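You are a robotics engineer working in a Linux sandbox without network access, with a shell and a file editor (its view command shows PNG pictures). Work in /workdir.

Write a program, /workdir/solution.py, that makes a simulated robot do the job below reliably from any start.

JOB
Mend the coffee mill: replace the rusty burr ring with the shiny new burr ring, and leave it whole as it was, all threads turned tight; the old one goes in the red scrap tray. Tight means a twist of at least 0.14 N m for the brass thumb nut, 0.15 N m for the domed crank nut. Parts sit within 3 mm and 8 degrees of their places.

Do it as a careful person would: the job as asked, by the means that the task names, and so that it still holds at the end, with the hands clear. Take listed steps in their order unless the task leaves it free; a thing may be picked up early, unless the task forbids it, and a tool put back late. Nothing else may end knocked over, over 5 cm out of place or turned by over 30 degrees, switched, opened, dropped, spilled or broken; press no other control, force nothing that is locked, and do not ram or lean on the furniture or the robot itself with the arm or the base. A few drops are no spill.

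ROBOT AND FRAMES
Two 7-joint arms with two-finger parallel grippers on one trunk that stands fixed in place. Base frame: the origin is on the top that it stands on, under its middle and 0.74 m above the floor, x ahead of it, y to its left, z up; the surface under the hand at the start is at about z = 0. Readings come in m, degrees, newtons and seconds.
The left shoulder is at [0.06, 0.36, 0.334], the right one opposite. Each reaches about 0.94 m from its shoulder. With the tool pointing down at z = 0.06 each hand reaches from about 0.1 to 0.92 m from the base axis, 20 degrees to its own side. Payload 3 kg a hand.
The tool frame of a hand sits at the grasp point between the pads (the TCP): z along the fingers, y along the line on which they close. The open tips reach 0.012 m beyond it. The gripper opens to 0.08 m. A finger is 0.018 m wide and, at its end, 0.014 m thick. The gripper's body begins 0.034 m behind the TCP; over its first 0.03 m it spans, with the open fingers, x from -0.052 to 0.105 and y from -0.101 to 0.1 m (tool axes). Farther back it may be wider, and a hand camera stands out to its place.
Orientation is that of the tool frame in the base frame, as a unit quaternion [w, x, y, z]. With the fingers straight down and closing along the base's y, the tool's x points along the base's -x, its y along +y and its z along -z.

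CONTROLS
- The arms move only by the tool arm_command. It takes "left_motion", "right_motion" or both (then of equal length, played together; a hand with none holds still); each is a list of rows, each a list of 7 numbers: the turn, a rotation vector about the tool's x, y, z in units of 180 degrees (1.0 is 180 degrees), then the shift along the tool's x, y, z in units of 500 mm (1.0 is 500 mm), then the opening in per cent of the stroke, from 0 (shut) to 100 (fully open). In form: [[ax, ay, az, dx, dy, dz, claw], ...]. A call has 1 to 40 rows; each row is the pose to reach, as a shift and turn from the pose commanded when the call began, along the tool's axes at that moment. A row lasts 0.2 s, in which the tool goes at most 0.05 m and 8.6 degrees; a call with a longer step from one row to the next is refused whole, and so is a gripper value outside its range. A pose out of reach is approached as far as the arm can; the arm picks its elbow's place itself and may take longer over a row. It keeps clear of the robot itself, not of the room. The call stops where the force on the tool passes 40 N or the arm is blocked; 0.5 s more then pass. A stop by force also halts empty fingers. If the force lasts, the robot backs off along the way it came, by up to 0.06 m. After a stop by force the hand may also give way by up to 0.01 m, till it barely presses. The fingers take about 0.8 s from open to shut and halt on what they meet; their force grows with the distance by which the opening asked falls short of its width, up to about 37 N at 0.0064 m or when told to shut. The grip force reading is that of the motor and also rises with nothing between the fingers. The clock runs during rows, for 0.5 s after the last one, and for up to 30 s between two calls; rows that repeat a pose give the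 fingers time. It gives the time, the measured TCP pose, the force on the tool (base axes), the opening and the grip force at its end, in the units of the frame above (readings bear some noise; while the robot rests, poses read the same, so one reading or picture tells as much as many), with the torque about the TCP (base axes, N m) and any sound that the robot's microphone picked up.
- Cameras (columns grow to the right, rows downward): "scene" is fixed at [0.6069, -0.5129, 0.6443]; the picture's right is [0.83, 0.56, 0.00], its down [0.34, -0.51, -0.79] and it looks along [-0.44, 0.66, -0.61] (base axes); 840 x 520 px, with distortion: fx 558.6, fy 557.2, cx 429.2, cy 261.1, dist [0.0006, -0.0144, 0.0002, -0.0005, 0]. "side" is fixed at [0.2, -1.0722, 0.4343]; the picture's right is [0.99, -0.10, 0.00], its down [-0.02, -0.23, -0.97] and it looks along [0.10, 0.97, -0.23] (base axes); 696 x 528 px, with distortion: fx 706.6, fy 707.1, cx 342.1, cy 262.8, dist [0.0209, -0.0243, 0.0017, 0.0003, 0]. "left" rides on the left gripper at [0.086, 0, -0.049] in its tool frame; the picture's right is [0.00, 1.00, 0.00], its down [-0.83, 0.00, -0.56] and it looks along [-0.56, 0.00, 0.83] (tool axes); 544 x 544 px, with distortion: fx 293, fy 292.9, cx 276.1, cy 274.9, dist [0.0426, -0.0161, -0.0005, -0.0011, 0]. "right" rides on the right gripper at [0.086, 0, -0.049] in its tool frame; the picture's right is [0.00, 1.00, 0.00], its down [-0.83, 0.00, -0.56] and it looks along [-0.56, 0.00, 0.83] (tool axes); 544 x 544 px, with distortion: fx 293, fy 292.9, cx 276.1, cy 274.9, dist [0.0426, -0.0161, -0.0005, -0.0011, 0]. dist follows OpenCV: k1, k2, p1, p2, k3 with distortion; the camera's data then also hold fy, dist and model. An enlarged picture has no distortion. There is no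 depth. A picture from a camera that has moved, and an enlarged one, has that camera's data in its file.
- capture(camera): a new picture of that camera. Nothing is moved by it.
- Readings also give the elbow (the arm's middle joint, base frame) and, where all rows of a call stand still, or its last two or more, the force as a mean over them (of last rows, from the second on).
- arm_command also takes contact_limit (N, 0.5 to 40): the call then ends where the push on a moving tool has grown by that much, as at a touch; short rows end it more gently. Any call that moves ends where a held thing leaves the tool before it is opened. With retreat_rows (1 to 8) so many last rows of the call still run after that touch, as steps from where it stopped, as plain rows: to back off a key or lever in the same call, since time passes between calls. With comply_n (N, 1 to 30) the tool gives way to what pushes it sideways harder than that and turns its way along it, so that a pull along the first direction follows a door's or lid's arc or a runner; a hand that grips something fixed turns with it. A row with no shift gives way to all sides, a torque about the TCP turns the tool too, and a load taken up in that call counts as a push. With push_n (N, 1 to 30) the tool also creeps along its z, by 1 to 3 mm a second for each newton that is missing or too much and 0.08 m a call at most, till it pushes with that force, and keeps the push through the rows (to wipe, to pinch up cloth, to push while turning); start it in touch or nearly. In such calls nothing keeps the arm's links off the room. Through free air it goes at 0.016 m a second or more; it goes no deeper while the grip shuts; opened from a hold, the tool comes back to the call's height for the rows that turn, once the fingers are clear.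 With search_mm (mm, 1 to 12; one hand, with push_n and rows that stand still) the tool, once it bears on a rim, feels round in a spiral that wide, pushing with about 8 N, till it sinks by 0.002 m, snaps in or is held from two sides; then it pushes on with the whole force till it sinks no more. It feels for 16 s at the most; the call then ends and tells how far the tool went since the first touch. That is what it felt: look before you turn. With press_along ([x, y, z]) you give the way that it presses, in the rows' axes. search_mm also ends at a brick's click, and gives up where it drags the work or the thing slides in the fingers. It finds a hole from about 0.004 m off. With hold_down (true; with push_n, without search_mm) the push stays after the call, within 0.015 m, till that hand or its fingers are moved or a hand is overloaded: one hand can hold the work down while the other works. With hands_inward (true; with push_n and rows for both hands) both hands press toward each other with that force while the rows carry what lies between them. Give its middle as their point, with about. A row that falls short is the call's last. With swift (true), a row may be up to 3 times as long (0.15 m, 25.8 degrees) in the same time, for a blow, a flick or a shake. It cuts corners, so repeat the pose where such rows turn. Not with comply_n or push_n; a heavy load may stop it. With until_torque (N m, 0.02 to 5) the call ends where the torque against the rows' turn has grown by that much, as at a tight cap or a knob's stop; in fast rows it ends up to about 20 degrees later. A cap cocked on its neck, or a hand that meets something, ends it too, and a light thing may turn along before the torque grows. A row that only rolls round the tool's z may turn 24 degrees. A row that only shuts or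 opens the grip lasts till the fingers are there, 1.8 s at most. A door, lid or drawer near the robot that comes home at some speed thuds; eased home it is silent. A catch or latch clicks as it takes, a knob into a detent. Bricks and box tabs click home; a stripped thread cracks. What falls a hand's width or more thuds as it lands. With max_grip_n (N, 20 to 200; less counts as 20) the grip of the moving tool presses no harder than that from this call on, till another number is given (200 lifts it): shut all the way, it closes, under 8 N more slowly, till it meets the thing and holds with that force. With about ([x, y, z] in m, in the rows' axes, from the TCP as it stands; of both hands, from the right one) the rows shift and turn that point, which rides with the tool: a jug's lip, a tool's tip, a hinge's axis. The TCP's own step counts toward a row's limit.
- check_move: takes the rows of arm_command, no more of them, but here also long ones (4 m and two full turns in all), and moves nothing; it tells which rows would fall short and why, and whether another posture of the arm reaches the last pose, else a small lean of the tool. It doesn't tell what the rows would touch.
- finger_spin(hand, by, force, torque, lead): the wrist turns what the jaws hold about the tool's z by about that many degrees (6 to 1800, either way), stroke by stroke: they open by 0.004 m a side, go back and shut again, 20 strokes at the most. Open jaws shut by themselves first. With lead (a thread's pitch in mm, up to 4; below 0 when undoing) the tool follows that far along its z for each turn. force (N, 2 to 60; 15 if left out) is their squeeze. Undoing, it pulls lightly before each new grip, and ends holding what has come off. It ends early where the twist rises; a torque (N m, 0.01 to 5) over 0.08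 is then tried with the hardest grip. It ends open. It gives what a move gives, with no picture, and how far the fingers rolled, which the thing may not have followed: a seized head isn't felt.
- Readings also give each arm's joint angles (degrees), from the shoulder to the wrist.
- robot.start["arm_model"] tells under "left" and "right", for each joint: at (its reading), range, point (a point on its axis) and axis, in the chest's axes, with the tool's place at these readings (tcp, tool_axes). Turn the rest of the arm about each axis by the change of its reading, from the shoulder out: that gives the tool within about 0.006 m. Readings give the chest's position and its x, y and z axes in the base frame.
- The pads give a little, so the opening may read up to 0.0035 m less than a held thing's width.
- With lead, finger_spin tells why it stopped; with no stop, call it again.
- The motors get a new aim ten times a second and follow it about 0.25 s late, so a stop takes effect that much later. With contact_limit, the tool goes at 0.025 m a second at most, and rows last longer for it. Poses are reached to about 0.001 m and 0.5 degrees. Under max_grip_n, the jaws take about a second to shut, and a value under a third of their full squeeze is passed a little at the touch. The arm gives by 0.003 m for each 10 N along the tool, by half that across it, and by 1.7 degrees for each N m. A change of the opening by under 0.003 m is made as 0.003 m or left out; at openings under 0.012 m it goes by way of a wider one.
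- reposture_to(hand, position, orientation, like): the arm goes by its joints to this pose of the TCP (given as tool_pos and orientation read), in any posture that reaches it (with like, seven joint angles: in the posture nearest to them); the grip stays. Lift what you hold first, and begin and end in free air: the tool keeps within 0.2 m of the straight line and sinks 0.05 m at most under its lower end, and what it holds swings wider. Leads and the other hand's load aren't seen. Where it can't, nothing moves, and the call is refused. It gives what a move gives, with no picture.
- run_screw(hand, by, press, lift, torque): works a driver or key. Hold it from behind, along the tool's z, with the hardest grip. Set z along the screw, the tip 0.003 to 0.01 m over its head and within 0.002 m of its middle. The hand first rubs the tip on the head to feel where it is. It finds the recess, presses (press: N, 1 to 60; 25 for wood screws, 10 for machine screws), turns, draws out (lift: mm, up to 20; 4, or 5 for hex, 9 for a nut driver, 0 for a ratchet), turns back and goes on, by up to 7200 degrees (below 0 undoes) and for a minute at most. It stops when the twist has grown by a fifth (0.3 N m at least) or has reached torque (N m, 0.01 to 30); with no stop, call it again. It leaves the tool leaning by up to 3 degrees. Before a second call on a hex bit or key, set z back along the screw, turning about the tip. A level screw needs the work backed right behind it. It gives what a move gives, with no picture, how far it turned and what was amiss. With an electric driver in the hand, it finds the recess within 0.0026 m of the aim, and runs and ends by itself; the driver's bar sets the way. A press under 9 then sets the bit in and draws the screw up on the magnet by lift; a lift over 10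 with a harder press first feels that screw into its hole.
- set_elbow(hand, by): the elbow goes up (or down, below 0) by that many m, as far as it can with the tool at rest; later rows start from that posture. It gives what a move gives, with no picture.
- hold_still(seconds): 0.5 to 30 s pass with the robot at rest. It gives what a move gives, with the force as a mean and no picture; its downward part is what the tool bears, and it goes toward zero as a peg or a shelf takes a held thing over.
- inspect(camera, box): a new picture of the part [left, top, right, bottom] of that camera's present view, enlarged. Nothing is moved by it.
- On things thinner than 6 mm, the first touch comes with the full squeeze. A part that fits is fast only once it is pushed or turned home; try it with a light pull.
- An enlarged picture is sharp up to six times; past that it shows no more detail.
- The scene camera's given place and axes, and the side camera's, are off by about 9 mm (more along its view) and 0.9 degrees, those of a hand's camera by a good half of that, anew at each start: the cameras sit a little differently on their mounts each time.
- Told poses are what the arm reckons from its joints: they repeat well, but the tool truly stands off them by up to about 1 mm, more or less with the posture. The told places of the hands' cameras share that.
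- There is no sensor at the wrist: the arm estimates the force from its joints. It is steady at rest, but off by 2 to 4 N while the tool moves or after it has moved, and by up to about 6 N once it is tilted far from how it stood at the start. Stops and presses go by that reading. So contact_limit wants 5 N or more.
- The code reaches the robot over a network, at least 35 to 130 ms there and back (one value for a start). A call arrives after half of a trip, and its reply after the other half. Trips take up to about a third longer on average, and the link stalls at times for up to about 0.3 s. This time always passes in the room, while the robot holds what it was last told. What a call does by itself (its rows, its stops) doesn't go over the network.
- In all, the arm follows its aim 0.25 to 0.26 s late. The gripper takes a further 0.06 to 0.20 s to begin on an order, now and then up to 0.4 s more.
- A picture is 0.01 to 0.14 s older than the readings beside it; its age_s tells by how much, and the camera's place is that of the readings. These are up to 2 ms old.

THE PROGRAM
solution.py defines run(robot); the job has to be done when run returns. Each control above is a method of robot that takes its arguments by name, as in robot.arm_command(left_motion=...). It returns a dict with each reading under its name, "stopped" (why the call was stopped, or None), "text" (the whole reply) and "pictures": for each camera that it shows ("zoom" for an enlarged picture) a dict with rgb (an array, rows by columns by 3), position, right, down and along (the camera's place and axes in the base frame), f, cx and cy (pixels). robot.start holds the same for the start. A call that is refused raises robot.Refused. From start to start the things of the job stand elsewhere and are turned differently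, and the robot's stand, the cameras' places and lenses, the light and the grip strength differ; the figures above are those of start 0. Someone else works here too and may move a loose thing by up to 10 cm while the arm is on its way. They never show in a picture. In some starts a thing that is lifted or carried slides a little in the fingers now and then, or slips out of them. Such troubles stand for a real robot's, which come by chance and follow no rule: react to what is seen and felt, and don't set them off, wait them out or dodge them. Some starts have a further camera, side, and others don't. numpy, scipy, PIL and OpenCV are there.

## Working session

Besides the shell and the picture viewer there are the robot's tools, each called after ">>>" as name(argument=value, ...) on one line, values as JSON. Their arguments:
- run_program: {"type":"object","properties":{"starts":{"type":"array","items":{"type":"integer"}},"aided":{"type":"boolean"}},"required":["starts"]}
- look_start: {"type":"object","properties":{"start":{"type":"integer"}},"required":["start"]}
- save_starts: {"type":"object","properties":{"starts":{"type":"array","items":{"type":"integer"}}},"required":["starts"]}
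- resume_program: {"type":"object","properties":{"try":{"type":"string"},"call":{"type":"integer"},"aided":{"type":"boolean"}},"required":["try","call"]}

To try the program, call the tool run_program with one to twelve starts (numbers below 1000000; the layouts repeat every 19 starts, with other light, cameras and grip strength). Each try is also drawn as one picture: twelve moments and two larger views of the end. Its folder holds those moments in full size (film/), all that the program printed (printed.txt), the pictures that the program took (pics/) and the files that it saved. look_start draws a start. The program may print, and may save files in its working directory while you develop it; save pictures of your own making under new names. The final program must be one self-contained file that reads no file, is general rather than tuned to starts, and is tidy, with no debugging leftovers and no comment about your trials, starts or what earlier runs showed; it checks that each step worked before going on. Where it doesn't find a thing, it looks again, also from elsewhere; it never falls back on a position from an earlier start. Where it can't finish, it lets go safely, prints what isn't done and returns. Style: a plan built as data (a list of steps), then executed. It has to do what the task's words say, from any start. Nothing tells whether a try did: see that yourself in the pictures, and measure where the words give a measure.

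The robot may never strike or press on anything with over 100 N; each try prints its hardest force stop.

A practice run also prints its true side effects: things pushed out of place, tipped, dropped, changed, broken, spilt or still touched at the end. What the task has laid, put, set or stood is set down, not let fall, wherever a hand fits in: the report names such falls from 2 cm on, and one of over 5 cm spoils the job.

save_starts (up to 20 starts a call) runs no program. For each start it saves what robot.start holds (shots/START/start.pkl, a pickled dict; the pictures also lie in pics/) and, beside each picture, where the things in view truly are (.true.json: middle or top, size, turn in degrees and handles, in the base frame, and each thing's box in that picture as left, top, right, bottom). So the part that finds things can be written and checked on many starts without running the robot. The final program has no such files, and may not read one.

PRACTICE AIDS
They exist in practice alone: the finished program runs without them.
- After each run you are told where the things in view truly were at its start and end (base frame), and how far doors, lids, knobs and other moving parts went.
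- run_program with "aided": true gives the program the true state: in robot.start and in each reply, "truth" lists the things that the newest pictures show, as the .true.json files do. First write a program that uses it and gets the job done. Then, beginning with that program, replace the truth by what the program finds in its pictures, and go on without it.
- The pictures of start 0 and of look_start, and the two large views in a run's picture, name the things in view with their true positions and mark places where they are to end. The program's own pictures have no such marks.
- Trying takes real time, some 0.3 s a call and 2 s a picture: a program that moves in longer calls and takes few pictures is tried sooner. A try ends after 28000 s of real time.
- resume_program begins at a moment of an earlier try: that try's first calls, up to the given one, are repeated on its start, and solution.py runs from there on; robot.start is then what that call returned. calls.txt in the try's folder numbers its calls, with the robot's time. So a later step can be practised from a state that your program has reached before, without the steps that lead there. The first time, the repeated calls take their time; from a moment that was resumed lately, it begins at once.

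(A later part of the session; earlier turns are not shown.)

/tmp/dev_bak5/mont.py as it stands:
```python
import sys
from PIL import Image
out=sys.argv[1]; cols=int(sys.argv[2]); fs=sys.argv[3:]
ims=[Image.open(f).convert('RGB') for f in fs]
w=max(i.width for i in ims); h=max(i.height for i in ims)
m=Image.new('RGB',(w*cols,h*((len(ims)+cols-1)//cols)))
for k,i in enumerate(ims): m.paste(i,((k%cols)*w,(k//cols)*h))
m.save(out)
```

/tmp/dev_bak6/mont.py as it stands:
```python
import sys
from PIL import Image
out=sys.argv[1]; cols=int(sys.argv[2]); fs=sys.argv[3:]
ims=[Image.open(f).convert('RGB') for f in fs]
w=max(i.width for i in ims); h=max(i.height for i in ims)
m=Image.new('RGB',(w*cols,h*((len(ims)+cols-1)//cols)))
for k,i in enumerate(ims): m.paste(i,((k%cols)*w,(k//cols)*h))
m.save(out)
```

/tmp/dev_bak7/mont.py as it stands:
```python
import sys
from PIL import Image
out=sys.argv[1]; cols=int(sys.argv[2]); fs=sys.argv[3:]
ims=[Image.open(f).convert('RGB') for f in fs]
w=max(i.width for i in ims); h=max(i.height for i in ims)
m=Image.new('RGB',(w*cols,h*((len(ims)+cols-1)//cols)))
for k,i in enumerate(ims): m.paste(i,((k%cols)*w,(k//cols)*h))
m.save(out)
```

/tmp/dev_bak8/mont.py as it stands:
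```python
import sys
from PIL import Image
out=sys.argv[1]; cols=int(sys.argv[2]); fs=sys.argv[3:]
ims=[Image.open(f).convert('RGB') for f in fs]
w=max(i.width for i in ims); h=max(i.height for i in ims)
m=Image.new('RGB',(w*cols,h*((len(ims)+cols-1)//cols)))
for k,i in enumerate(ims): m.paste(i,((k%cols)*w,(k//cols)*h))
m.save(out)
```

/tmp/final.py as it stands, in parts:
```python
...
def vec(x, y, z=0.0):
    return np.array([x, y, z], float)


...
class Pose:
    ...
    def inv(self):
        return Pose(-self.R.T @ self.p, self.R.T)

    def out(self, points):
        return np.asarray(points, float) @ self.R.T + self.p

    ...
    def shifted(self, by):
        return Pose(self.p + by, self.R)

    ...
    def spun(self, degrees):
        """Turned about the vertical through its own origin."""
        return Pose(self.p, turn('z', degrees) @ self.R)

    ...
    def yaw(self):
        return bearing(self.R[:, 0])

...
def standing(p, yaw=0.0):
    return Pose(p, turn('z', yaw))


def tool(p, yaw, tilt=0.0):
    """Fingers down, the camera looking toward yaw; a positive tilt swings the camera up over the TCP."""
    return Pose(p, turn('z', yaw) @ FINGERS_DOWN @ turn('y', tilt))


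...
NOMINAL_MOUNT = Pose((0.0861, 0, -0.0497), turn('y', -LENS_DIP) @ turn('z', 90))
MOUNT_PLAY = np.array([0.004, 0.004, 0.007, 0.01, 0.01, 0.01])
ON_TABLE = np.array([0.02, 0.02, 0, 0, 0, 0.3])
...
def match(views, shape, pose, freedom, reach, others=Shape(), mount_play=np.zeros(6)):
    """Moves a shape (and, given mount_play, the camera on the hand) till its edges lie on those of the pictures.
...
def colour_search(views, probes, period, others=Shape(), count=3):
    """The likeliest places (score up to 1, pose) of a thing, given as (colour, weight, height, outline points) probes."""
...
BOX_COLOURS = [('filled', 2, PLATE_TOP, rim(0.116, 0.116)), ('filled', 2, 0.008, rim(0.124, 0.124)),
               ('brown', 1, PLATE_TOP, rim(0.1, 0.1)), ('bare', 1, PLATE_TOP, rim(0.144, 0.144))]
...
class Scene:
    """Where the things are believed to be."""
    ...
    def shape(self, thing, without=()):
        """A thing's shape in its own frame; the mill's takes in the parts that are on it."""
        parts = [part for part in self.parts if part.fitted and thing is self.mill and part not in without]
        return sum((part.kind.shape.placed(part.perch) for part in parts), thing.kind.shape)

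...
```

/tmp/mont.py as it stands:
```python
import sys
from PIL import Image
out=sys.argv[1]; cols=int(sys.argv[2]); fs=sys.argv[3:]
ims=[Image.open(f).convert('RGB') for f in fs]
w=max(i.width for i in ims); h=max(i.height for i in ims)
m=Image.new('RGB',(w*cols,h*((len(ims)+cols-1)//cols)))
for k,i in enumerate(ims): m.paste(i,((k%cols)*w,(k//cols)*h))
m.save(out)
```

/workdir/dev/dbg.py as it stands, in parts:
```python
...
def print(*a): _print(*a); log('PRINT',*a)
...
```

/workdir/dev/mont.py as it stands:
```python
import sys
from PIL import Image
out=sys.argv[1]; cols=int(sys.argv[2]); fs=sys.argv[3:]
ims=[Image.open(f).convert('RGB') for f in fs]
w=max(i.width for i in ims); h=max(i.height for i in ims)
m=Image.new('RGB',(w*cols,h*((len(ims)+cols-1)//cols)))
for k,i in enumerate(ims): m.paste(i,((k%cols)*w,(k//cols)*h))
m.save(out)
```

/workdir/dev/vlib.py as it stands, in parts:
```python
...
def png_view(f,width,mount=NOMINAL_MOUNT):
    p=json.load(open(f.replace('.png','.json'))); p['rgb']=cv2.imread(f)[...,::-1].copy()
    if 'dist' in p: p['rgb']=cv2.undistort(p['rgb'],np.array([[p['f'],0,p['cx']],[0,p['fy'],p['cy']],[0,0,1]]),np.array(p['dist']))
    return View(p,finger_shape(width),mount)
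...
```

>>> run_program(starts=[238,239,240,241,242,243,244])

```text
start 238: the program ran to its end; ended at 1281 s after 612 calls; force stops 0; side effects: none; picture: runs/073_start238/film.png
truly, at the start (base frame, m): coffee mill box middle [0.136, 0.149, 0.087], turned -107.0 degrees; grounds drawer middle [0.121, 0.154, 0.031], turned -107.0 degrees; shiny new burr ring middle [0.194, -0.026, 0.011], turned 159.0 degrees; copper hopper middle [0.136, 0.149, 0.118], turned -62.0 degrees; mill crank middle [0.125, 0.11, 0.166], turned -107.0 degrees; brass thumb nut middle [0.169, 0.09, 0.103], turned -107.0 degrees; brass thumb nut middle [0.104, 0.209, 0.103], turned -107.0 degrees; domed crank nut middle [0.136, 0.149, 0.171], turned -107.0 degrees; rusty burr ring middle [0.136, 0.149, 0.093], turned -107.0 degrees; scrap top [0.382, 0.053, 0.004], turned -77.0 degrees; leaflet middle [0.598, 0.022, 0.133], turned -83.0 degrees; red scrap tray middle [0.382, 0.053, 0.011], turned -77.0 degrees
truly, at the end (base frame, m): coffee mill box middle [0.131, 0.149, 0.087], turned -104.0 degrees; grounds drawer middle [0.117, 0.153, 0.031], turned -104.0 degrees; shiny new burr ring middle [0.13, 0.149, 0.093], turned 77.0 degrees; copper hopper middle [0.131, 0.149, 0.118], turned -59.0 degrees; mill crank middle [0.122, 0.109, 0.165], turned -103.0 degrees; brass thumb nut middle [0.166, 0.09, 0.103], turned 153.0 degrees; brass thumb nut middle [0.096, 0.207, 0.103], turned -179.0 degrees; domed crank nut middle [0.131, 0.149, 0.17], turned 146.0 degrees; rusty burr ring middle [0.382, 0.053, 0.015], turned 60.0 degrees; scrap top [0.382, 0.053, 0.004], turned -77.0 degrees; leaflet middle [0.598, 0.022, 0.133], turned -83.0 degrees
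The mill is mended.

start 239: the program ran to its end; ended at 1375 s after 712 calls; force stops 0; side effects: none; picture: runs/073_start239/film.png
truly, at the start (base frame, m): coffee mill box middle [0.271, 0.345, 0.087], turned -133.0 degrees; grounds drawer middle [0.26, 0.356, 0.031], turned -133.0 degrees; shiny new burr ring middle [0.381, 0.139, 0.011], turned 0.0 degrees; copper hopper middle [0.271, 0.345, 0.118], turned -88.0 degrees; mill crank middle [0.244, 0.316, 0.166], turned -133.0 degrees; brass thumb nut middle [0.274, 0.277, 0.103], turned -133.0 degrees; brass thumb nut middle [0.269, 0.413, 0.103], turned -133.0 degrees; domed crank nut middle [0.271, 0.345, 0.171], turned -133.0 degrees; rusty burr ring middle [0.271, 0.345, 0.093], turned -133.0 degrees; scrap top [0.168, 0.023, 0.004], turned -121.0 degrees; leaflet middle [0.562, 0.236, 0.133], turned -94.0 degrees
truly, at the end (base frame, m): coffee mill box middle [0.272, 0.346, 0.087], turned -133.0 degrees; grounds drawer middle [0.26, 0.357, 0.031], turned -133.0 degrees; shiny new burr ring middle [0.272, 0.346, 0.093], turned -133.0 degrees; copper hopper middle [0.272, 0.346, 0.118], turned -88.0 degrees; mill crank middle [0.245, 0.315, 0.166], turned -132.0 degrees; brass thumb nut middle [0.275, 0.278, 0.103], turned -105.0 degrees; brass thumb nut middle [0.269, 0.414, 0.103], turned 16.0 degrees; domed crank nut middle [0.272, 0.346, 0.17], turned 126.0 degrees; rusty burr ring middle [0.168, 0.025, 0.015], turned 89.0 degrees; scrap top [0.168, 0.023, 0.004], turned -121.0 degrees
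To screw on the first thumb nut: the first thumb nut is not where it was
The mill is mended.

start 240: the program ran to its end; ended at 1454 s after 704 calls; force stops 0; side effects: none; picture: runs/073_start240/film.png
truly, at the start (base frame, m): coffee mill box middle [0.178, 0.181, 0.087], turned -112.0 degrees; grounds drawer middle [0.163, 0.187, 0.031], turned -112.0 degrees; shiny new burr ring middle [0.316, -0.047, 0.011], turned -126.0 degrees; copper hopper middle [0.178, 0.181, 0.118], turned -67.0 degrees; mill crank middle [0.162, 0.143, 0.166], turned -112.0 degrees; brass thumb nut middle [0.204, 0.118, 0.103], turned -112.0 degrees; brass thumb nut middle [0.151, 0.243, 0.103], turned -112.0 degrees; domed crank nut middle [0.178, 0.181, 0.171], turned -112.0 degrees; scrap top [0.062, -0.169, 0.004], turned 40.0 degrees; leaflet middle [0.517, -0.034, 0.133], turned -79.0 degrees
truly, at the end (base frame, m): coffee mill box middle [0.179, 0.18, 0.087], turned -112.0 degrees; grounds drawer middle [0.164, 0.187, 0.031], turned -112.0 degrees; shiny new burr ring middle [0.179, 0.18, 0.093], turned -112.0 degrees; copper hopper middle [0.18, 0.18, 0.118], turned -67.0 degrees; mill crank middle [0.164, 0.143, 0.166], turned -112.0 degrees; brass thumb nut middle [0.206, 0.117, 0.103], turned -9.0 degrees; brass thumb nut middle [0.153, 0.243, 0.103], turned 13.0 degrees; domed crank nut middle [0.179, 0.18, 0.17], turned 127.0 degrees; rusty burr ring middle [0.061, -0.169, 0.015], turned -120.0 degrees; scrap top [0.062, -0.169, 0.004], turned 40.0 degrees
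To fit the hopper: the right arm was stopped: stopped in row 4 (right hand): the held thing left the tool; the commanded pose is now the measured one
To fit the hopper: the right arm was stopped: stopped in row 3 (right hand): the held thing left the tool; the commanded pose is now the measured one
The mill is mended.

start 241: the program ran to its end; ended at 1190 s after 599 calls; force stops 0; side effects: none; picture: runs/073_start241/film.png
truly, at the start (base frame, m): coffee mill box middle [0.19, 0.123, 0.087], turned -107.0 degrees; grounds drawer middle [0.174, 0.128, 0.031], turned -107.0 degrees; shiny new burr ring middle [0.175, -0.058, 0.011], turned 72.0 degrees; copper hopper middle [0.19, 0.123, 0.118], turned -62.0 degrees; mill crank middle [0.178, 0.084, 0.166], turned -107.0 degrees; brass thumb nut middle [0.221, 0.063, 0.103], turned -107.0 degrees; brass thumb nut middle [0.158, 0.183, 0.103], turned -107.0 degrees; domed crank nut middle [0.19, 0.123, 0.171], turned -107.0 degrees; rusty burr ring middle [0.19, 0.123, 0.093], turned -107.0 degrees; scrap top [0.35, -0.092, 0.004], turned 180.0 degrees; leaflet middle [0.574, 0.11, 0.133], turned -83.0 degrees; red scrap tray middle [0.35, -0.092, 0.011], turned 180.0 degrees
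truly, at the end (base frame, m): coffee mill box middle [0.188, 0.123, 0.087], turned -107.0 degrees; grounds drawer middle [0.174, 0.128, 0.031], turned -107.0 degrees; shiny new burr ring middle [0.188, 0.123, 0.093], turned 73.0 degrees; copper hopper middle [0.188, 0.124, 0.118], turned -62.0 degrees; mill crank middle [0.177, 0.085, 0.166], turned -106.0 degrees; brass thumb nut middle [0.22, 0.063, 0.103], turned -174.0 degrees; brass thumb nut middle [0.156, 0.183, 0.103], turned -162.0 degrees; domed crank nut middle [0.188, 0.123, 0.17], turned 168.0 degrees; rusty burr ring middle [0.349, -0.092, 0.015], turned -90.0 degrees; scrap top [0.35, -0.092, 0.004], turned 180.0 degrees
To fit the new burr ring: the right arm was stopped: stopped in row 10 (right hand): the force on the tool changed by as much as was asked; the commanded pose now lies on the row's line, as far along as the tool got
The mill is mended.

start 242: the program ran to its end; ended at 1343 s after 651 calls; force stops 0; side effects: none; picture: runs/073_start242/film.png
truly, at the start (base frame, m): coffee mill box middle [0.171, 0.028, 0.087], turned -64.0 degrees; grounds drawer middle [0.157, 0.021, 0.031], turned -64.0 degrees; shiny new burr ring middle [0.031, -0.101, 0.011], turned -47.0 degrees; copper hopper middle [0.171, 0.028, 0.118], turned -19.0 degrees; mill crank middle [0.189, -0.009, 0.166], turned -64.0 degrees; brass thumb nut middle [0.235, 0.006, 0.103], turned -64.0 degrees; brass thumb nut middle [0.106, 0.05, 0.103], turned -64.0 degrees; domed crank nut middle [0.171, 0.028, 0.171], turned -64.0 degrees; scrap top [0.394, 0.112, 0.004], turned 4.0 degrees; leaflet middle [0.62, 0.058, 0.133], turned -85.0 degrees; red scrap tray middle [0.394, 0.112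, 0.011], turned 4.0 degrees
truly, at the end (base frame, m): coffee mill box middle [0.17, 0.028, 0.087], turned -64.0 degrees; grounds drawer middle [0.155, 0.021, 0.031], turned -64.0 degrees; shiny new burr ring middle [0.17, 0.028, 0.093], turned 116.0 degrees; copper hopper middle [0.17, 0.028, 0.118], turned -19.0 degrees; mill crank middle [0.187, -0.009, 0.165], turned -64.0 degrees; brass thumb nut middle [0.234, 0.005, 0.103], turned -165.0 degrees; brass thumb nut middle [0.105, 0.05, 0.103], turned -111.0 degrees; domed crank nut middle [0.17, 0.028, 0.17], turned 102.0 degrees; rusty burr ring middle [0.394, 0.11, 0.015], turned -90.0 degrees; scrap top [0.394, 0.112, 0.004], turned 4.0 degrees; leaflet middle [0.62, 0.058, 0.133], turned -85.0 degrees
The mill is mended.

start 243: the program ran to its end; ended at 1305 s after 614 calls; force stops 0; side effects: none; picture: runs/073_start243/film.png
truly, at the start (base frame, m): coffee mill box middle [0.164, 0.184, 0.087], turned -132.0 degrees; grounds drawer middle [0.152, 0.194, 0.031], turned -132.0 degrees; shiny new burr ring middle [0.434, 0.063, 0.011], turned 36.0 degrees; copper hopper middle [0.164, 0.184, 0.118], turned -87.0 degrees; mill crank middle [0.137, 0.154, 0.166], turned -132.0 degrees; brass thumb nut middle [0.168, 0.116, 0.103], turned -132.0 degrees; brass thumb nut middle [0.16, 0.252, 0.103], turned -132.0 degrees; domed crank nut middle [0.164, 0.184, 0.171], turned -132.0 degrees; rusty burr ring middle [0.164, 0.184, 0.093], turned -132.0 degrees; scrap top [0.208, -0.179, 0.004], turned 84.0 degrees; leaflet middle [0.601, -0.009, 0.133], turned -86.0 degrees
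truly, at the end (base frame, m): coffee mill box middle [0.164, 0.185, 0.087], turned -132.0 degrees; grounds drawer middle [0.152, 0.196, 0.031], turned -132.0 degrees; shiny new burr ring middle [0.165, 0.185, 0.093], turned -132.0 degrees; copper hopper middle [0.165, 0.186, 0.118], turned -86.0 degrees; mill crank middle [0.138, 0.155, 0.166], turned -131.0 degrees; brass thumb nut middle [0.168, 0.117, 0.103], turned -11.0 degrees; brass thumb nut middle [0.161, 0.253, 0.103], turned -25.0 degrees; domed crank nut middle [0.164, 0.185, 0.17], turned 16.0 degrees; rusty burr ring middle [0.207, -0.18, 0.015], turned -180.0 degrees; scrap top [0.208, -0.179, 0.004], turned 84.0 degrees
The mill is mended.

start 244: the program ran to its end; ended at 1381 s after 778 calls; force stops 0; side effects: none; picture: runs/073_start244/film.png
truly, at the start (base frame, m): coffee mill box middle [0.202, 0.122, 0.087], turned -97.0 degrees; grounds drawer middle [0.186, 0.124, 0.031], turned -97.0 degrees; shiny new burr ring middle [0.44, 0.043, 0.011], turned 176.0 degrees; copper hopper middle [0.202, 0.122, 0.118], turned -52.0 degrees; mill crank middle [0.197, 0.082, 0.166], turned -97.0 degrees; brass thumb nut middle [0.244, 0.068, 0.103], turned -97.0 degrees; brass thumb nut middle [0.161, 0.176, 0.103], turned -97.0 degrees; domed crank nut middle [0.202, 0.122, 0.171], turned -97.0 degrees; scrap top [0.374, -0.258, 0.004], turned 53.0 degrees; leaflet middle [0.613, 0.075, 0.133], turned -91.0 degrees; red scrap tray middle [0.374, -0.258, 0.011], turned 53.0 degrees
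truly, at the end (base frame, m): coffee mill box middle [0.201, 0.121, 0.087], turned -98.0 degrees; grounds drawer middle [0.186, 0.124, 0.031], turned -98.0 degrees; shiny new burr ring middle [0.201, 0.122, 0.093], turned 82.0 degrees; copper hopper middle [0.201, 0.121, 0.118], turned -53.0 degrees; mill crank middle [0.195, 0.081, 0.166], turned -98.0 degrees; brass thumb nut middle [0.242, 0.067, 0.103], turned -159.0 degrees; brass thumb nut middle [0.16, 0.176, 0.103], turned -165.0 degrees; domed crank nut middle [0.201, 0.121, 0.17], turned 134.0 degrees; rusty burr ring middle [0.373, -0.257, 0.015], turned 150.0 degrees; scrap top [0.374, -0.258, 0.004], turned 53.0 degrees
To find the things: the coffee mill was not found
To screw on the domed nut: the domed nut is not where it was
The mill is mended.
```

```bash
cd /workdir; ls runs/073_start244/pics | head -70 | tr '\n' ' '; head -60 runs/073_start244/calls.txt | cut -c1-140
```

```text
000_left.json 000_left.png 000_right.json 000_right.png 000_scene.json 000_scene.png 000_side.json 000_side.png 009_zoom.json 009_zoom.png 015_zoom.json 015_zoom.png 021_zoom.json 021_zoom.png 027_zoom.json 027_zoom.png 032_zoom.json 032_zoom.png 038_zoom.json 038_zoom.png 044_zoom.json 044_zoom.png 050_zoom.json 050_zoom.png 056_zoom.json 056_zoom.png 062_zoom.json 062_zoom.png 068_zoom.json 068_zoom.png 074_zoom.json 074_zoom.png 079_zoom.json 079_zoom.png 085_zoom.json 085_zoom.png 091_zoom.json 091_zoom.png 097_zoom.json 097_zoom.png 103_zoom.json 103_zoom.png 111_zoom.json 111_zoom.png 117_zoom.json 117_zoom.png 122_zoom.json 122_zoom.png 129_zoom.json 129_zoom.png 131_zoom.json 131_zoom.png 134_zoom.json 134_zoom.png 141_zoom.json 141_zoom.png 146_zoom.json 146_zoom.png 152_zoom.json 152_zoom.png 154_zoom.json 154_zoom.png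 176_zoom.json 176_zoom.png 183_zoom.json 183_zoom.png 190_zoom.json 190_zoom.png 197_zoom.json 197_zoom.png 1 1.0 s arm_command
2 2.1 s arm_command
3 6.6 s reposture_to
4 8.2 s reposture_to
5 8.9 s arm_command
6 9.0 s check_move
7 9.8 s arm_command
8 9.8 s inspect
9 12.6 s reposture_to
10 13.4 s arm_command
11 13.4 s check_move
12 14.2 s arm_command
13 14.2 s inspect
14 16.5 s reposture_to
15 17.2 s arm_command
16 17.3 s check_move
17 18.1 s arm_command
18 18.1 s inspect
19 23.2 s reposture_to
20 23.9 s arm_command
21 24.0 s check_move
22 24.7 s arm_command
23 24.8 s inspect
24 25.8 s reposture_to
25 26.6 s arm_command
26 26.6 s check_move
27 27.4 s arm_command
28 27.4 s inspect
29 33.1 s reposture_to
30 33.9 s arm_command
31 33.9 s check_move
32 34.7 s arm_command
33 34.7 s inspect
34 36.7 s reposture_to
35 37.5 s arm_command
36 37.5 s check_move
37 38.3 s arm_command
38 38.3 s inspect
39 43.8 s reposture_to
40 44.6 s arm_command
41 44.6 s check_move
42 45.4 s arm_command
43 45.6 s inspect
44 47.5 s reposture_to
45 48.3 s arm_command
46 48.4 s check_move
47 49.1 s arm_command
48 49.2 s inspect
49 55.3 s reposture_to
50 56.1 s arm_command
51 56.1 s check_move
52 56.9 s arm_command
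53 56.9 s inspect
54 59.5 s reposture_to
55 60.3 s arm_command
56 60.3 s check_move
57 61.1 s arm_command
58 61.1 s inspect
59 66.3 s reposture_to
60 67.0 s arm_command
```

View /workdir/runs/073_start244/film.png

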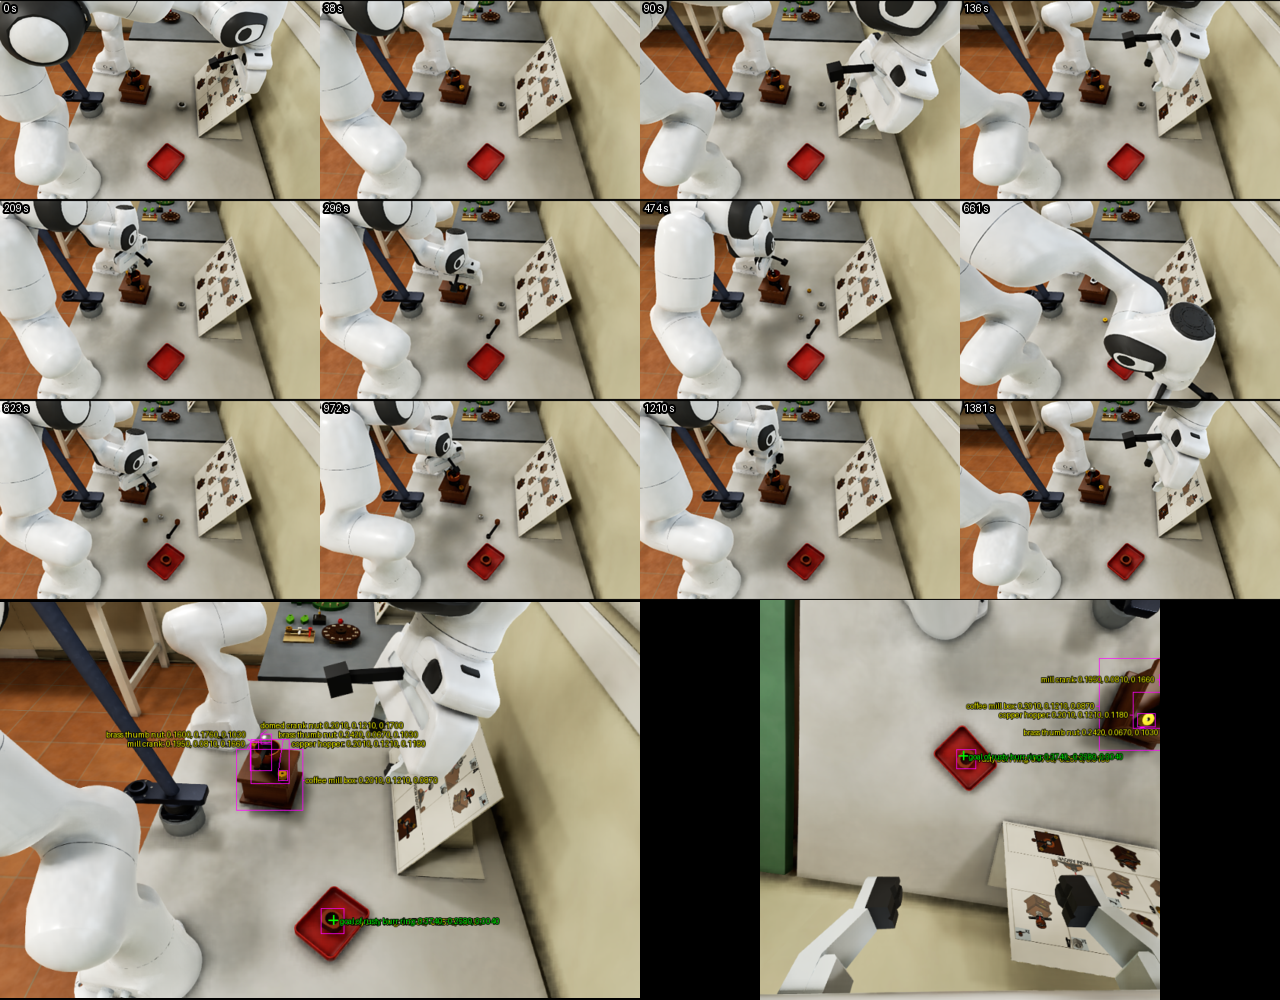

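```bash
cd /workdir; P=runs/073_start244/pics; python3 dev/mont.py /tmp/m.png 4 $P/009_zoom.png $P/015_zoom.png $P/021_zoom.png $P/027_zoom.png $P/032_zoom.png $P/038_zoom.png $P/044_zoom.png $P/111_zoom.png $P/117_zoom.png $P/122_zoom.png $P/129_zoom.png $P/131_zoom.png; cat > /tmp/r244.py <<'EOF'
exec(open('/workdir/dev/vlib.py').read())
P='/workdir/runs/073_start244/pics/'
V=lambda n:png_view(P+f'{n:03d}_zoom.png',0.08)
sc=Scene(); shape=sc.shape(sc.mill)
truth=standing(vec(0.202,0.122),-97)
for ov in ([9,15],[111,117]):
    print(ov,[(round(s,2),g.p.round(3),g.yaw.round()) for s,g in colour_search([V(n) for n in ov],BOX_COLOURS,90)])
for n in (21,32,44,56,122):
    v=V(n)
    print(n,v.tool.p.round(3),[ (lambda r:(r[0].p.round(3).tolist(),round(r[0].yaw,1),round(r[1],2)))(match([v],shape,truth.spun(s),ON_TABLE,0.007)) for s in (0,90,180,270)])
EOF
python3 /tmp/r244.py
```

```text
[9, 15] [(0.79, array([0.212, 0.128, 0.   ]), np.float64(84.0)), (0.61, array([0.212, 0.092, 0.   ]), np.float64(3.0)), (0.58, array([0.212, 0.164, 0.   ]), np.float64(3.0))]
[111, 117] [(0.79, array([0.212, 0.128, 0.   ]), np.float64(84.0)), (0.62, array([0.212, 0.092, 0.   ]), np.float64(3.0)), (0.57, array([0.212, 0.164, 0.   ]), np.float64(3.0))]
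21 [0.271 0.139 0.457] [([0.208, 0.128, 0.0], np.float64(-98.3), 0.31), ([0.207, 0.127, 0.0], np.float64(-6.9), 0.24), ([0.207, 0.127, 0.0], np.float64(83.1), 0.27), ([0.208, 0.128, 0.0], np.float64(173.6), 0.21)]
32 [0.271 0.139 0.457] [([0.208, 0.127, 0.0], np.float64(-96.5), 0.31), ([0.207, 0.127, 0.0], np.float64(-7.0), 0.24), ([0.207, 0.127, 0.0], np.float64(83.0), 0.26), ([0.207, 0.127, 0.0], np.float64(173.0), 0.24)]
44 [0.271 0.139 0.457] [([0.208, 0.128, 0.0], np.float64(-96.0), 0.34), ([0.208, 0.128, 0.0], np.float64(-7.0), 0.22), ([0.207, 0.128, 0.0], np.float64(83.0), 0.27), ([0.208, 0.128, 0.0], np.float64(173.0), 0.26)]
56 [0.271 0.139 0.457] [([0.208, 0.128, 0.0], np.float64(-95.8), 0.34), ([0.208, 0.128, 0.0], np.float64(-7.0), 0.23), ([0.207, 0.128, 0.0], np.float64(83.0), 0.26), ([0.208, 0.128, 0.0], np.float64(173.9), 0.22)]
122 [0.272 0.139 0.456] [([0.208, 0.128, 0.0], np.float64(-95.9), 0.34), ([0.208, 0.128, 0.0], np.float64(-7.1), 0.22), ([0.207, 0.128, 0.0], np.float64(83.0), 0.27), ([0.208, 0.128, 0.0], np.float64(173.7), 0.22)]
```

View /tmp/m.png

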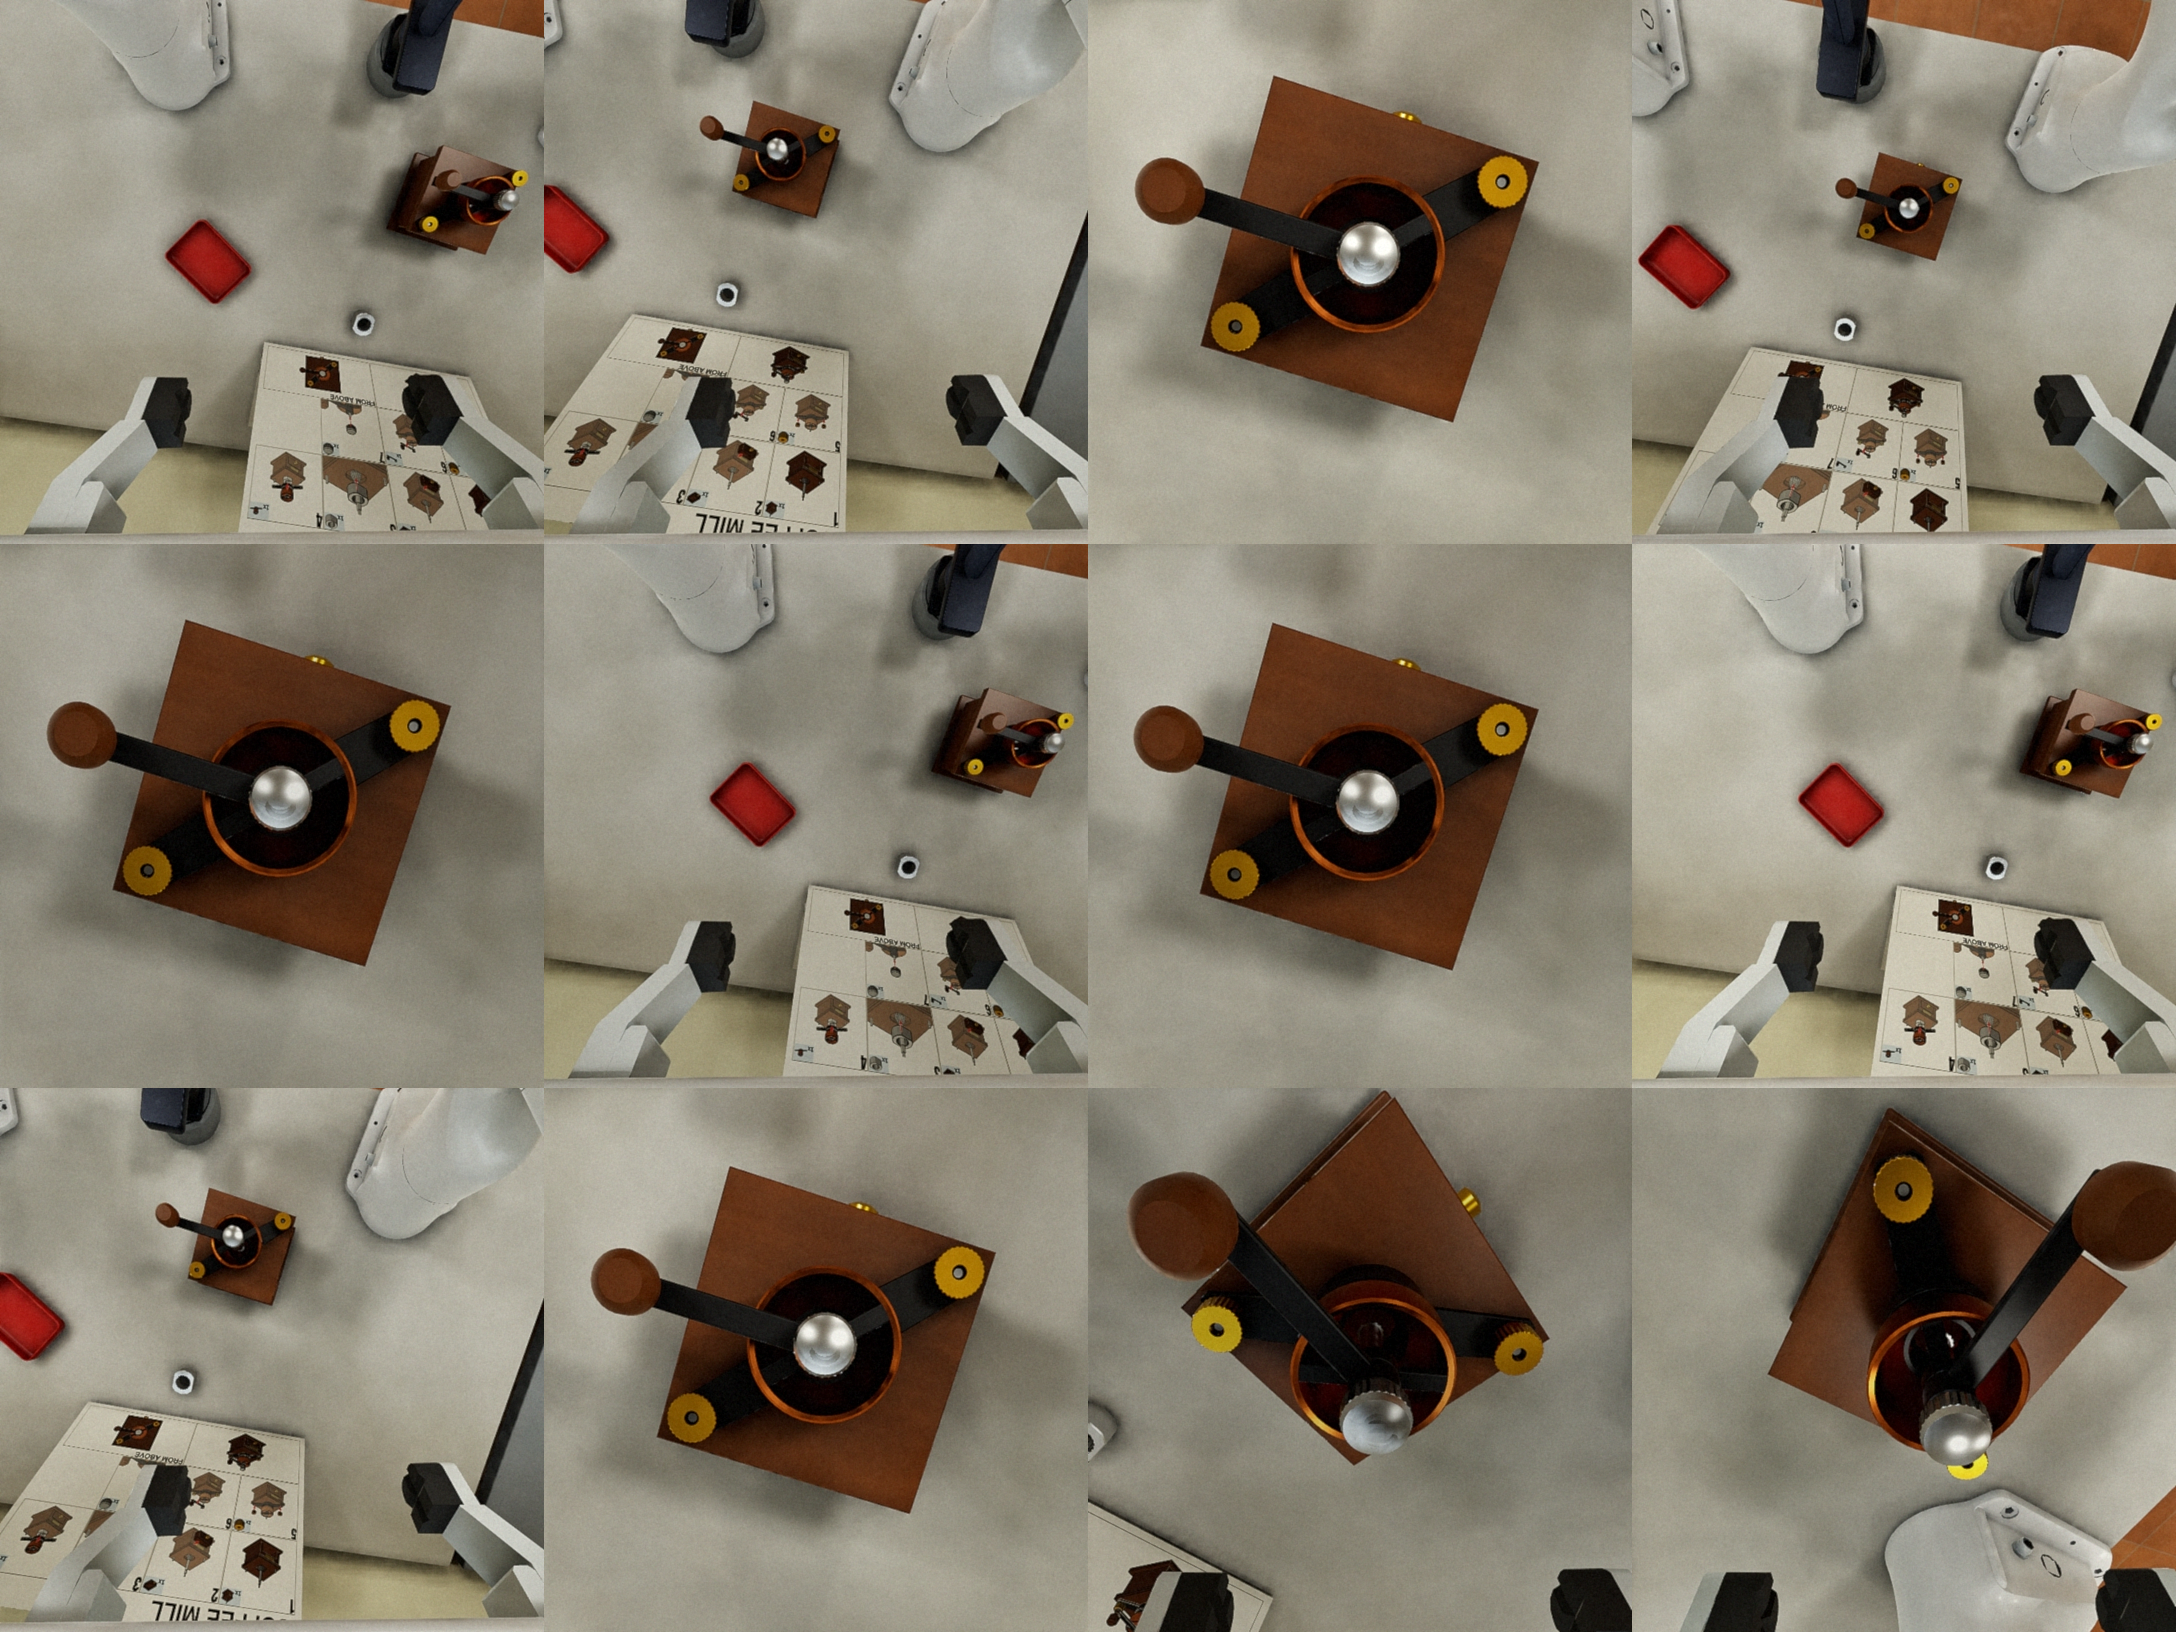

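```bash
cd /workdir; cat > /tmp/first.py <<'EOF'
import os
os.environ['OMP_NUM_THREADS']='1'
exec(open('/workdir/dev/vlib.py').read())
import sys
sc=Scene(); shape=sc.shape(sc.mill)
runs=sorted(glob.glob('/workdir/runs/06[489]_start*')+glob.glob('/workdir/runs/07[23]_start*'))[int(sys.argv[1])::2]
for r in runs:
    fs=sorted(glob.glob(r+'/pics/*_zoom.png'))
    vs=[png_view(f,0.08) for f in fs[:7]]
    k=[i for i,v in enumerate(vs) if v.f>400][0]
    g=colour_search(vs[:k],BOX_COLOURS,90)
    v=vs[k]; out=[]
    for play in (0,1):
        def fit(p,reach):
            v.mount=NOMINAL_MOUNT
            return match([v],shape,p,ON_TABLE,reach,mount_play=MOUNT_PLAY*play)
        fits=[fit(g[0][1].spun(s),0.007) for s in (0,90,180,270)]
        p,s=fit(max(fits,key=lambda f:f[1])[0],0.002)
        wrong=max(fit(g[0][1].shifted(vec(0.04,0.03)).spun(s),0.007)[1] for s in (0,90,180,270))
        out.append((round(s,2),p.p[:2].round(3).tolist(),round(float(p.yaw)),'wrong',round(wrong,2)))
    print(os.path.basename(r),k,[round(x[0],2) for x in g],out,((NOMINAL_MOUNT.inv()@v.mount).p*1000).round(1),flush=True)
EOF
(python3 /tmp/first.py 0 > /tmp/m1.txt 2>&1 & python3 /tmp/first.py 1 > /tmp/m2.txt 2>&1; wait); cat /tmp/m1.txt /tmp/m2.txt | sort | cut -c1-190
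```

```text
064_start200 2 [0.84, 0.64, 0.63] [(0.77, [0.141, 0.157], -106, 'wrong', 0.08), (0.82, [0.139, 0.153], -106, 'wrong', 0.08)] [-0.   0.   0.8]
064_start201 2 [0.85, 0.62, 0.62] [(0.32, [0.274, 0.342], -134, 'wrong', 0.07), (0.81, [0.273, 0.348], -133, 'wrong', 0.09)] [ 0.  -0.2  4.1]
064_start202 2 [0.89, 0.65, 0.64] [(0.52, [0.177, 0.172], -112, 'wrong', 0.08), (0.81, [0.18, 0.175], -112, 'wrong', 0.08)] [-0.   0.4 -4.2]
064_start203 2 [0.87, 0.67, 0.62] [(0.78, [0.192, 0.114], -107, 'wrong', 0.08), (0.79, [0.191, 0.112], -107, 'wrong', 0.08)] [-0.  -0.2  3.9]
064_start204 2 [0.78, 0.62, 0.58] [(0.32, [0.164, 0.023], 116, 'wrong', 0.09), (0.7, [0.169, 0.021], -64, 'wrong', 0.09)] [ 0.1  0.6 -6.2]
064_start205 2 [0.9, 0.63, 0.63] [(0.79, [0.165, 0.189], -131, 'wrong', 0.08), (0.84, [0.168, 0.19], -132, 'wrong', 0.07)] [-0.1  0.2 -0.6]
068_start213 2 [0.79, 0.65, 0.58] [(0.48, [0.21, 0.016], -76, 'wrong', 0.07), (0.77, [0.207, 0.017], -76, 'wrong', 0.07)] [ 0.  -0.1  1.3]
068_start214 2 [0.83, 0.68, 0.62] [(0.48, [0.137, 0.104], -24, 'wrong', 0.1), (0.63, [0.137, 0.111], -24, 'wrong', 0.1)] [-0.   0.5 -5.5]
068_start215 2 [0.9, 0.7, 0.67] [(0.56, [0.275, 0.163], -85, 'wrong', 0.12), (0.32, [0.272, 0.166], -85, 'wrong', 0.12)] [ 0.  -0.5  6.3]
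068_start219 2 [0.86, 0.65, 0.64] [(0.65, [0.142, 0.153], -107, 'wrong', 0.11), (0.8, [0.141, 0.151], -107, 'wrong', 0.11)] [-0.1 -0.3  5.2]
068_start221 2 [0.88, 0.66, 0.66] [(0.8, [0.169, 0.173], -112, 'wrong', 0.06), (0.82, [0.168, 0.173], -112, 'wrong', 0.07)] [ 0.   0.4 -4.4]
068_start224 2 [0.89, 0.63, 0.63] [(0.79, [0.164, 0.181], -132, 'wrong', 0.07), (0.82, [0.165, 0.181], -132, 'wrong', 0.07)] [-0.  -0.1  1.2]
069_start206 2 [0.83, 0.63, 0.59] [(0.55, [0.203, 0.116], -97, 'wrong', 0.11), (0.71, [0.204, 0.114], -97, 'wrong', 0.12)] [ 0.  -0.1  0.4]
069_start207 2 [0.88, 0.67, 0.63] [(0.79, [0.348, 0.198], -64, 'wrong', 0.07), (0.82, [0.349, 0.196], -64, 'wrong', 0.07)] [ 0.1  0.2 -2.5]
069_start208 2 [0.86, 0.68, 0.63] [(0.48, [0.228, 0.082], -121, 'wrong', 0.09), (0.8, [0.227, 0.083], -121, 'wrong', 0.08)] [ 0.2  0.2 -3.8]
069_start209 2 [0.88, 0.64, 0.63] [(0.44, [0.248, 0.199], -144, 'wrong', 0.09), (0.75, [0.244, 0.199], -145, 'wrong', 0.11)] [-0.   0.7 -9.5]
069_start212 2 [0.89, 0.69, 0.64] [(0.62, [0.281, 0.168], -65, 'wrong', 0.1), (0.74, [0.28, 0.17], -65, 'wrong', 0.11)] [ 0.   0.2 -1.2]
069_start220 2 [0.86, 0.65, 0.64] [(0.5, [0.268, 0.346], -133, 'wrong', 0.07), (0.8, [0.27, 0.345], -133, 'wrong', 0.09)] [0.1 0.1 0.8]
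069_start223 2 [0.8, 0.62, 0.6] [(0.48, [0.174, 0.025], -64, 'wrong', 0.08), (0.8, [0.172, 0.025], -64, 'wrong', 0.08)] [ 0.   0.4 -3.1]
072_start206 2 [0.83, 0.63, 0.6] [(0.52, [0.203, 0.116], -97, 'wrong', 0.09), (0.71, [0.204, 0.115], -97, 'wrong', 0.11)] [ 0.   0.1 -2.6]
072_start223 2 [0.81, 0.62, 0.6] [(0.46, [0.174, 0.025], -64, 'wrong', 0.08), (0.8, [0.172, 0.025], -64, 'wrong', 0.08)] [ 0.   0.3 -3.2]
072_start30 2 [0.87, 0.64, 0.64] [(0.55, [0.263, 0.345], -133, 'wrong', 0.09), (0.83, [0.265, 0.346], -133, 'wrong', 0.08)] [ 0.   0.4 -3.3]
072_start43 2 [0.81, 0.65, 0.61] [(0.51, [0.134, 0.099], -23, 'wrong', 0.12), (0.68, [0.131, 0.103], -24, 'wrong', 0.1)] [ 0.1  0.3 -2.8]
073_start238 2 [0.84, 0.64, 0.64] [(0.68, [0.136, 0.148], -106, 'wrong', 0.1), (0.27, [0.14, 0.145], -106, 'wrong', 0.09)] [ 0.1  0.5 -5.4]
073_start239 2 [0.86, 0.66, 0.62] [(0.49, [0.269, 0.341], -132, 'wrong', 0.09), (0.79, [0.269, 0.34], -132, 'wrong', 0.09)] [0.1 0.  0.9]
073_start240 2 [0.89, 0.67, 0.64] [(0.78, [0.178, 0.174], -112, 'wrong', 0.09), (0.83, [0.178, 0.177], -112, 'wrong', 0.09)] [ 0.1  0.2 -3.2]
073_start241 2 [0.83, 0.63, 0.58] [(0.59, [0.19, 0.12], -107, 'wrong', 0.09), (0.8, [0.188, 0.12], -107, 'wrong', 0.09)] [-0.   0.1  1.1]
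073_start242 2 [0.79, 0.61, 0.58] [(0.41, [0.164, 0.026], -64, 'wrong', 0.09), (0.77, [0.163, 0.025], -64, 'wrong', 0.09)] [ 0.   0.6 -7. ]
073_start243 2 [0.88, 0.64, 0.62] [(0.56, [0.161, 0.19], -132, 'wrong', 0.08), (0.81, [0.16, 0.189], -132, 'wrong', 0.07)] [ 0.1  0.1 -1.7]
073_start244 2 [0.79, 0.61, 0.58] [(0.35, [0.209, 0.13], -97, 'wrong', 0.11), (0.81, [0.207, 0.131], -97, 'wrong', 0.1)] [-0.2 -0.7  8. ]
```

```bash
cd /workdir; cat runs/073_start241/printed.txt | cut -c1-300; ls runs/073_start241; ls runs/073_start241/pics/*_zoom.png | sed 's/.*\///; s/_zoom.png//' | tr '\n' ' '; sed -n 235,300p runs/073_start241/calls.txt | cut -c1-120 | tr '\n' ';'
```

```text
To fit the new burr ring: the right arm was stopped: stopped in row 10 (right hand): the force on the tool changed by as much as was asked; the commanded pose now lies on the row's line, as far along as the tool got
The mill is mended.
calls.txt
film
film.png
pics
printed.txt
solution.py
009 015 021 028 030 032 040 045 051 053 079 087 094 101 103 110 118 125 131 134 156 163 170 176 178 201 208 215 221 223 229 237 243 249 255 261 269 270 277 284 297 302 307 313 318 327 328 337 338 345 347 352 360 362 363 373 375 376 382 384 389 398 400 401 429 431 432 439 441 446 454 456 457 486 488 489 495 498 503 511 513 514 520 526 528 529 535 537 543 551 553 554 581 584 585 590 592 593 602 604 605 610 612 632 634 635 640 642 643 648 653 235 505.5 s arm_command;236 506.9 s arm_command;237 508.1 s arm_command;238 508.1 s inspect;239 517.4 s arm_command;240 520.1 s reposture_to;241 520.9 s arm_command;242 521.0 s check_move;243 522.0 s arm_command;244 523.8 s arm_command;245 523.9 s inspect;246 525.0 s arm_command;247 525.7 s arm_command;248 528.3 s arm_command;249 529.3 s arm_command;250 530.9 s arm_command;251 531.7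 s arm_command;252 533.3 s arm_command;253 535.3 s reposture_to;254 536.1 s arm_command;255 536.1 s check_move;256 537.1 s arm_command;257 537.2 s inspect;258 538.4 s reposture_to;259 539.2 s arm_command;260 539.3 s check_move;261 540.1 s arm_command;262 540.2 s inspect;263 541.5 s reposture_to;264 542.3 s arm_command;265 542.4 s check_move;266 543.2 s arm_command;267 543.3 s inspect;268 545.4 s reposture_to;269 546.2 s arm_command;270 546.2 s check_move;271 547.2 s arm_command;272 549.0 s arm_command;273 549.1 s inspect;274 550.1 s arm_command;275 550.9 s arm_command;276 554.0 s arm_command;277 555.8 s arm_command;278 555.9 s inspect;279 557.5 s arm_command;280 558.4 s arm_command;281 560.1 s arm_command;282 562.1 s reposture_to;283 563.0 s arm_command;284 563.0 s check_move;285 564.0 s arm_command;286 564.1 s inspect;287 564.4 s inspect;288 565.8 s arm_command;289 566.7 s arm_command;290 575.3 s arm_command;291 578.9 s arm_command;292 579.9 s arm_command;293 581.1 s arm_command;294 582.1 s arm_command;295 583.1 s arm_command;296 583.3 s inspect;297 583.4 s inspect;298 590.4 s reposture_to;299 591.2 s arm_command;300 591.3 s check_move;
```

```bash
cd /workdir; P=runs/073_start241/pics; python3 dev/mont.py /tmp/m.png 3 $P/045_zoom.png $P/269_zoom.png $P/270_zoom.png $P/277_zoom.png $P/284_zoom.png $P/297_zoom.png $P/302_zoom.png $P/307_zoom.png $P/313_zoom.png; python3 -c "
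from PIL import Image; im=Image.open('/tmp/m.png'); im.resize((1200,1200)).save('/tmp/m.png')"; grep -c inspect runs/073_start241/calls.txt; grep inspect runs/073_start241/calls.txt | sed -n 34,48p | tr '\n' ';'
```

```text
111
212 474.9 s inspect;217 479.1 s inspect;223 487.3 s inspect;231 498.2 s inspect;232 498.4 s inspect;238 508.1 s inspect;245 523.9 s inspect;257 537.2 s inspect;262 540.2 s inspect;267 543.3 s inspect;273 549.1 s inspect;278 555.9 s inspect;286 564.1 s inspect;287 564.4 s inspect;296 583.3 s inspect;
```

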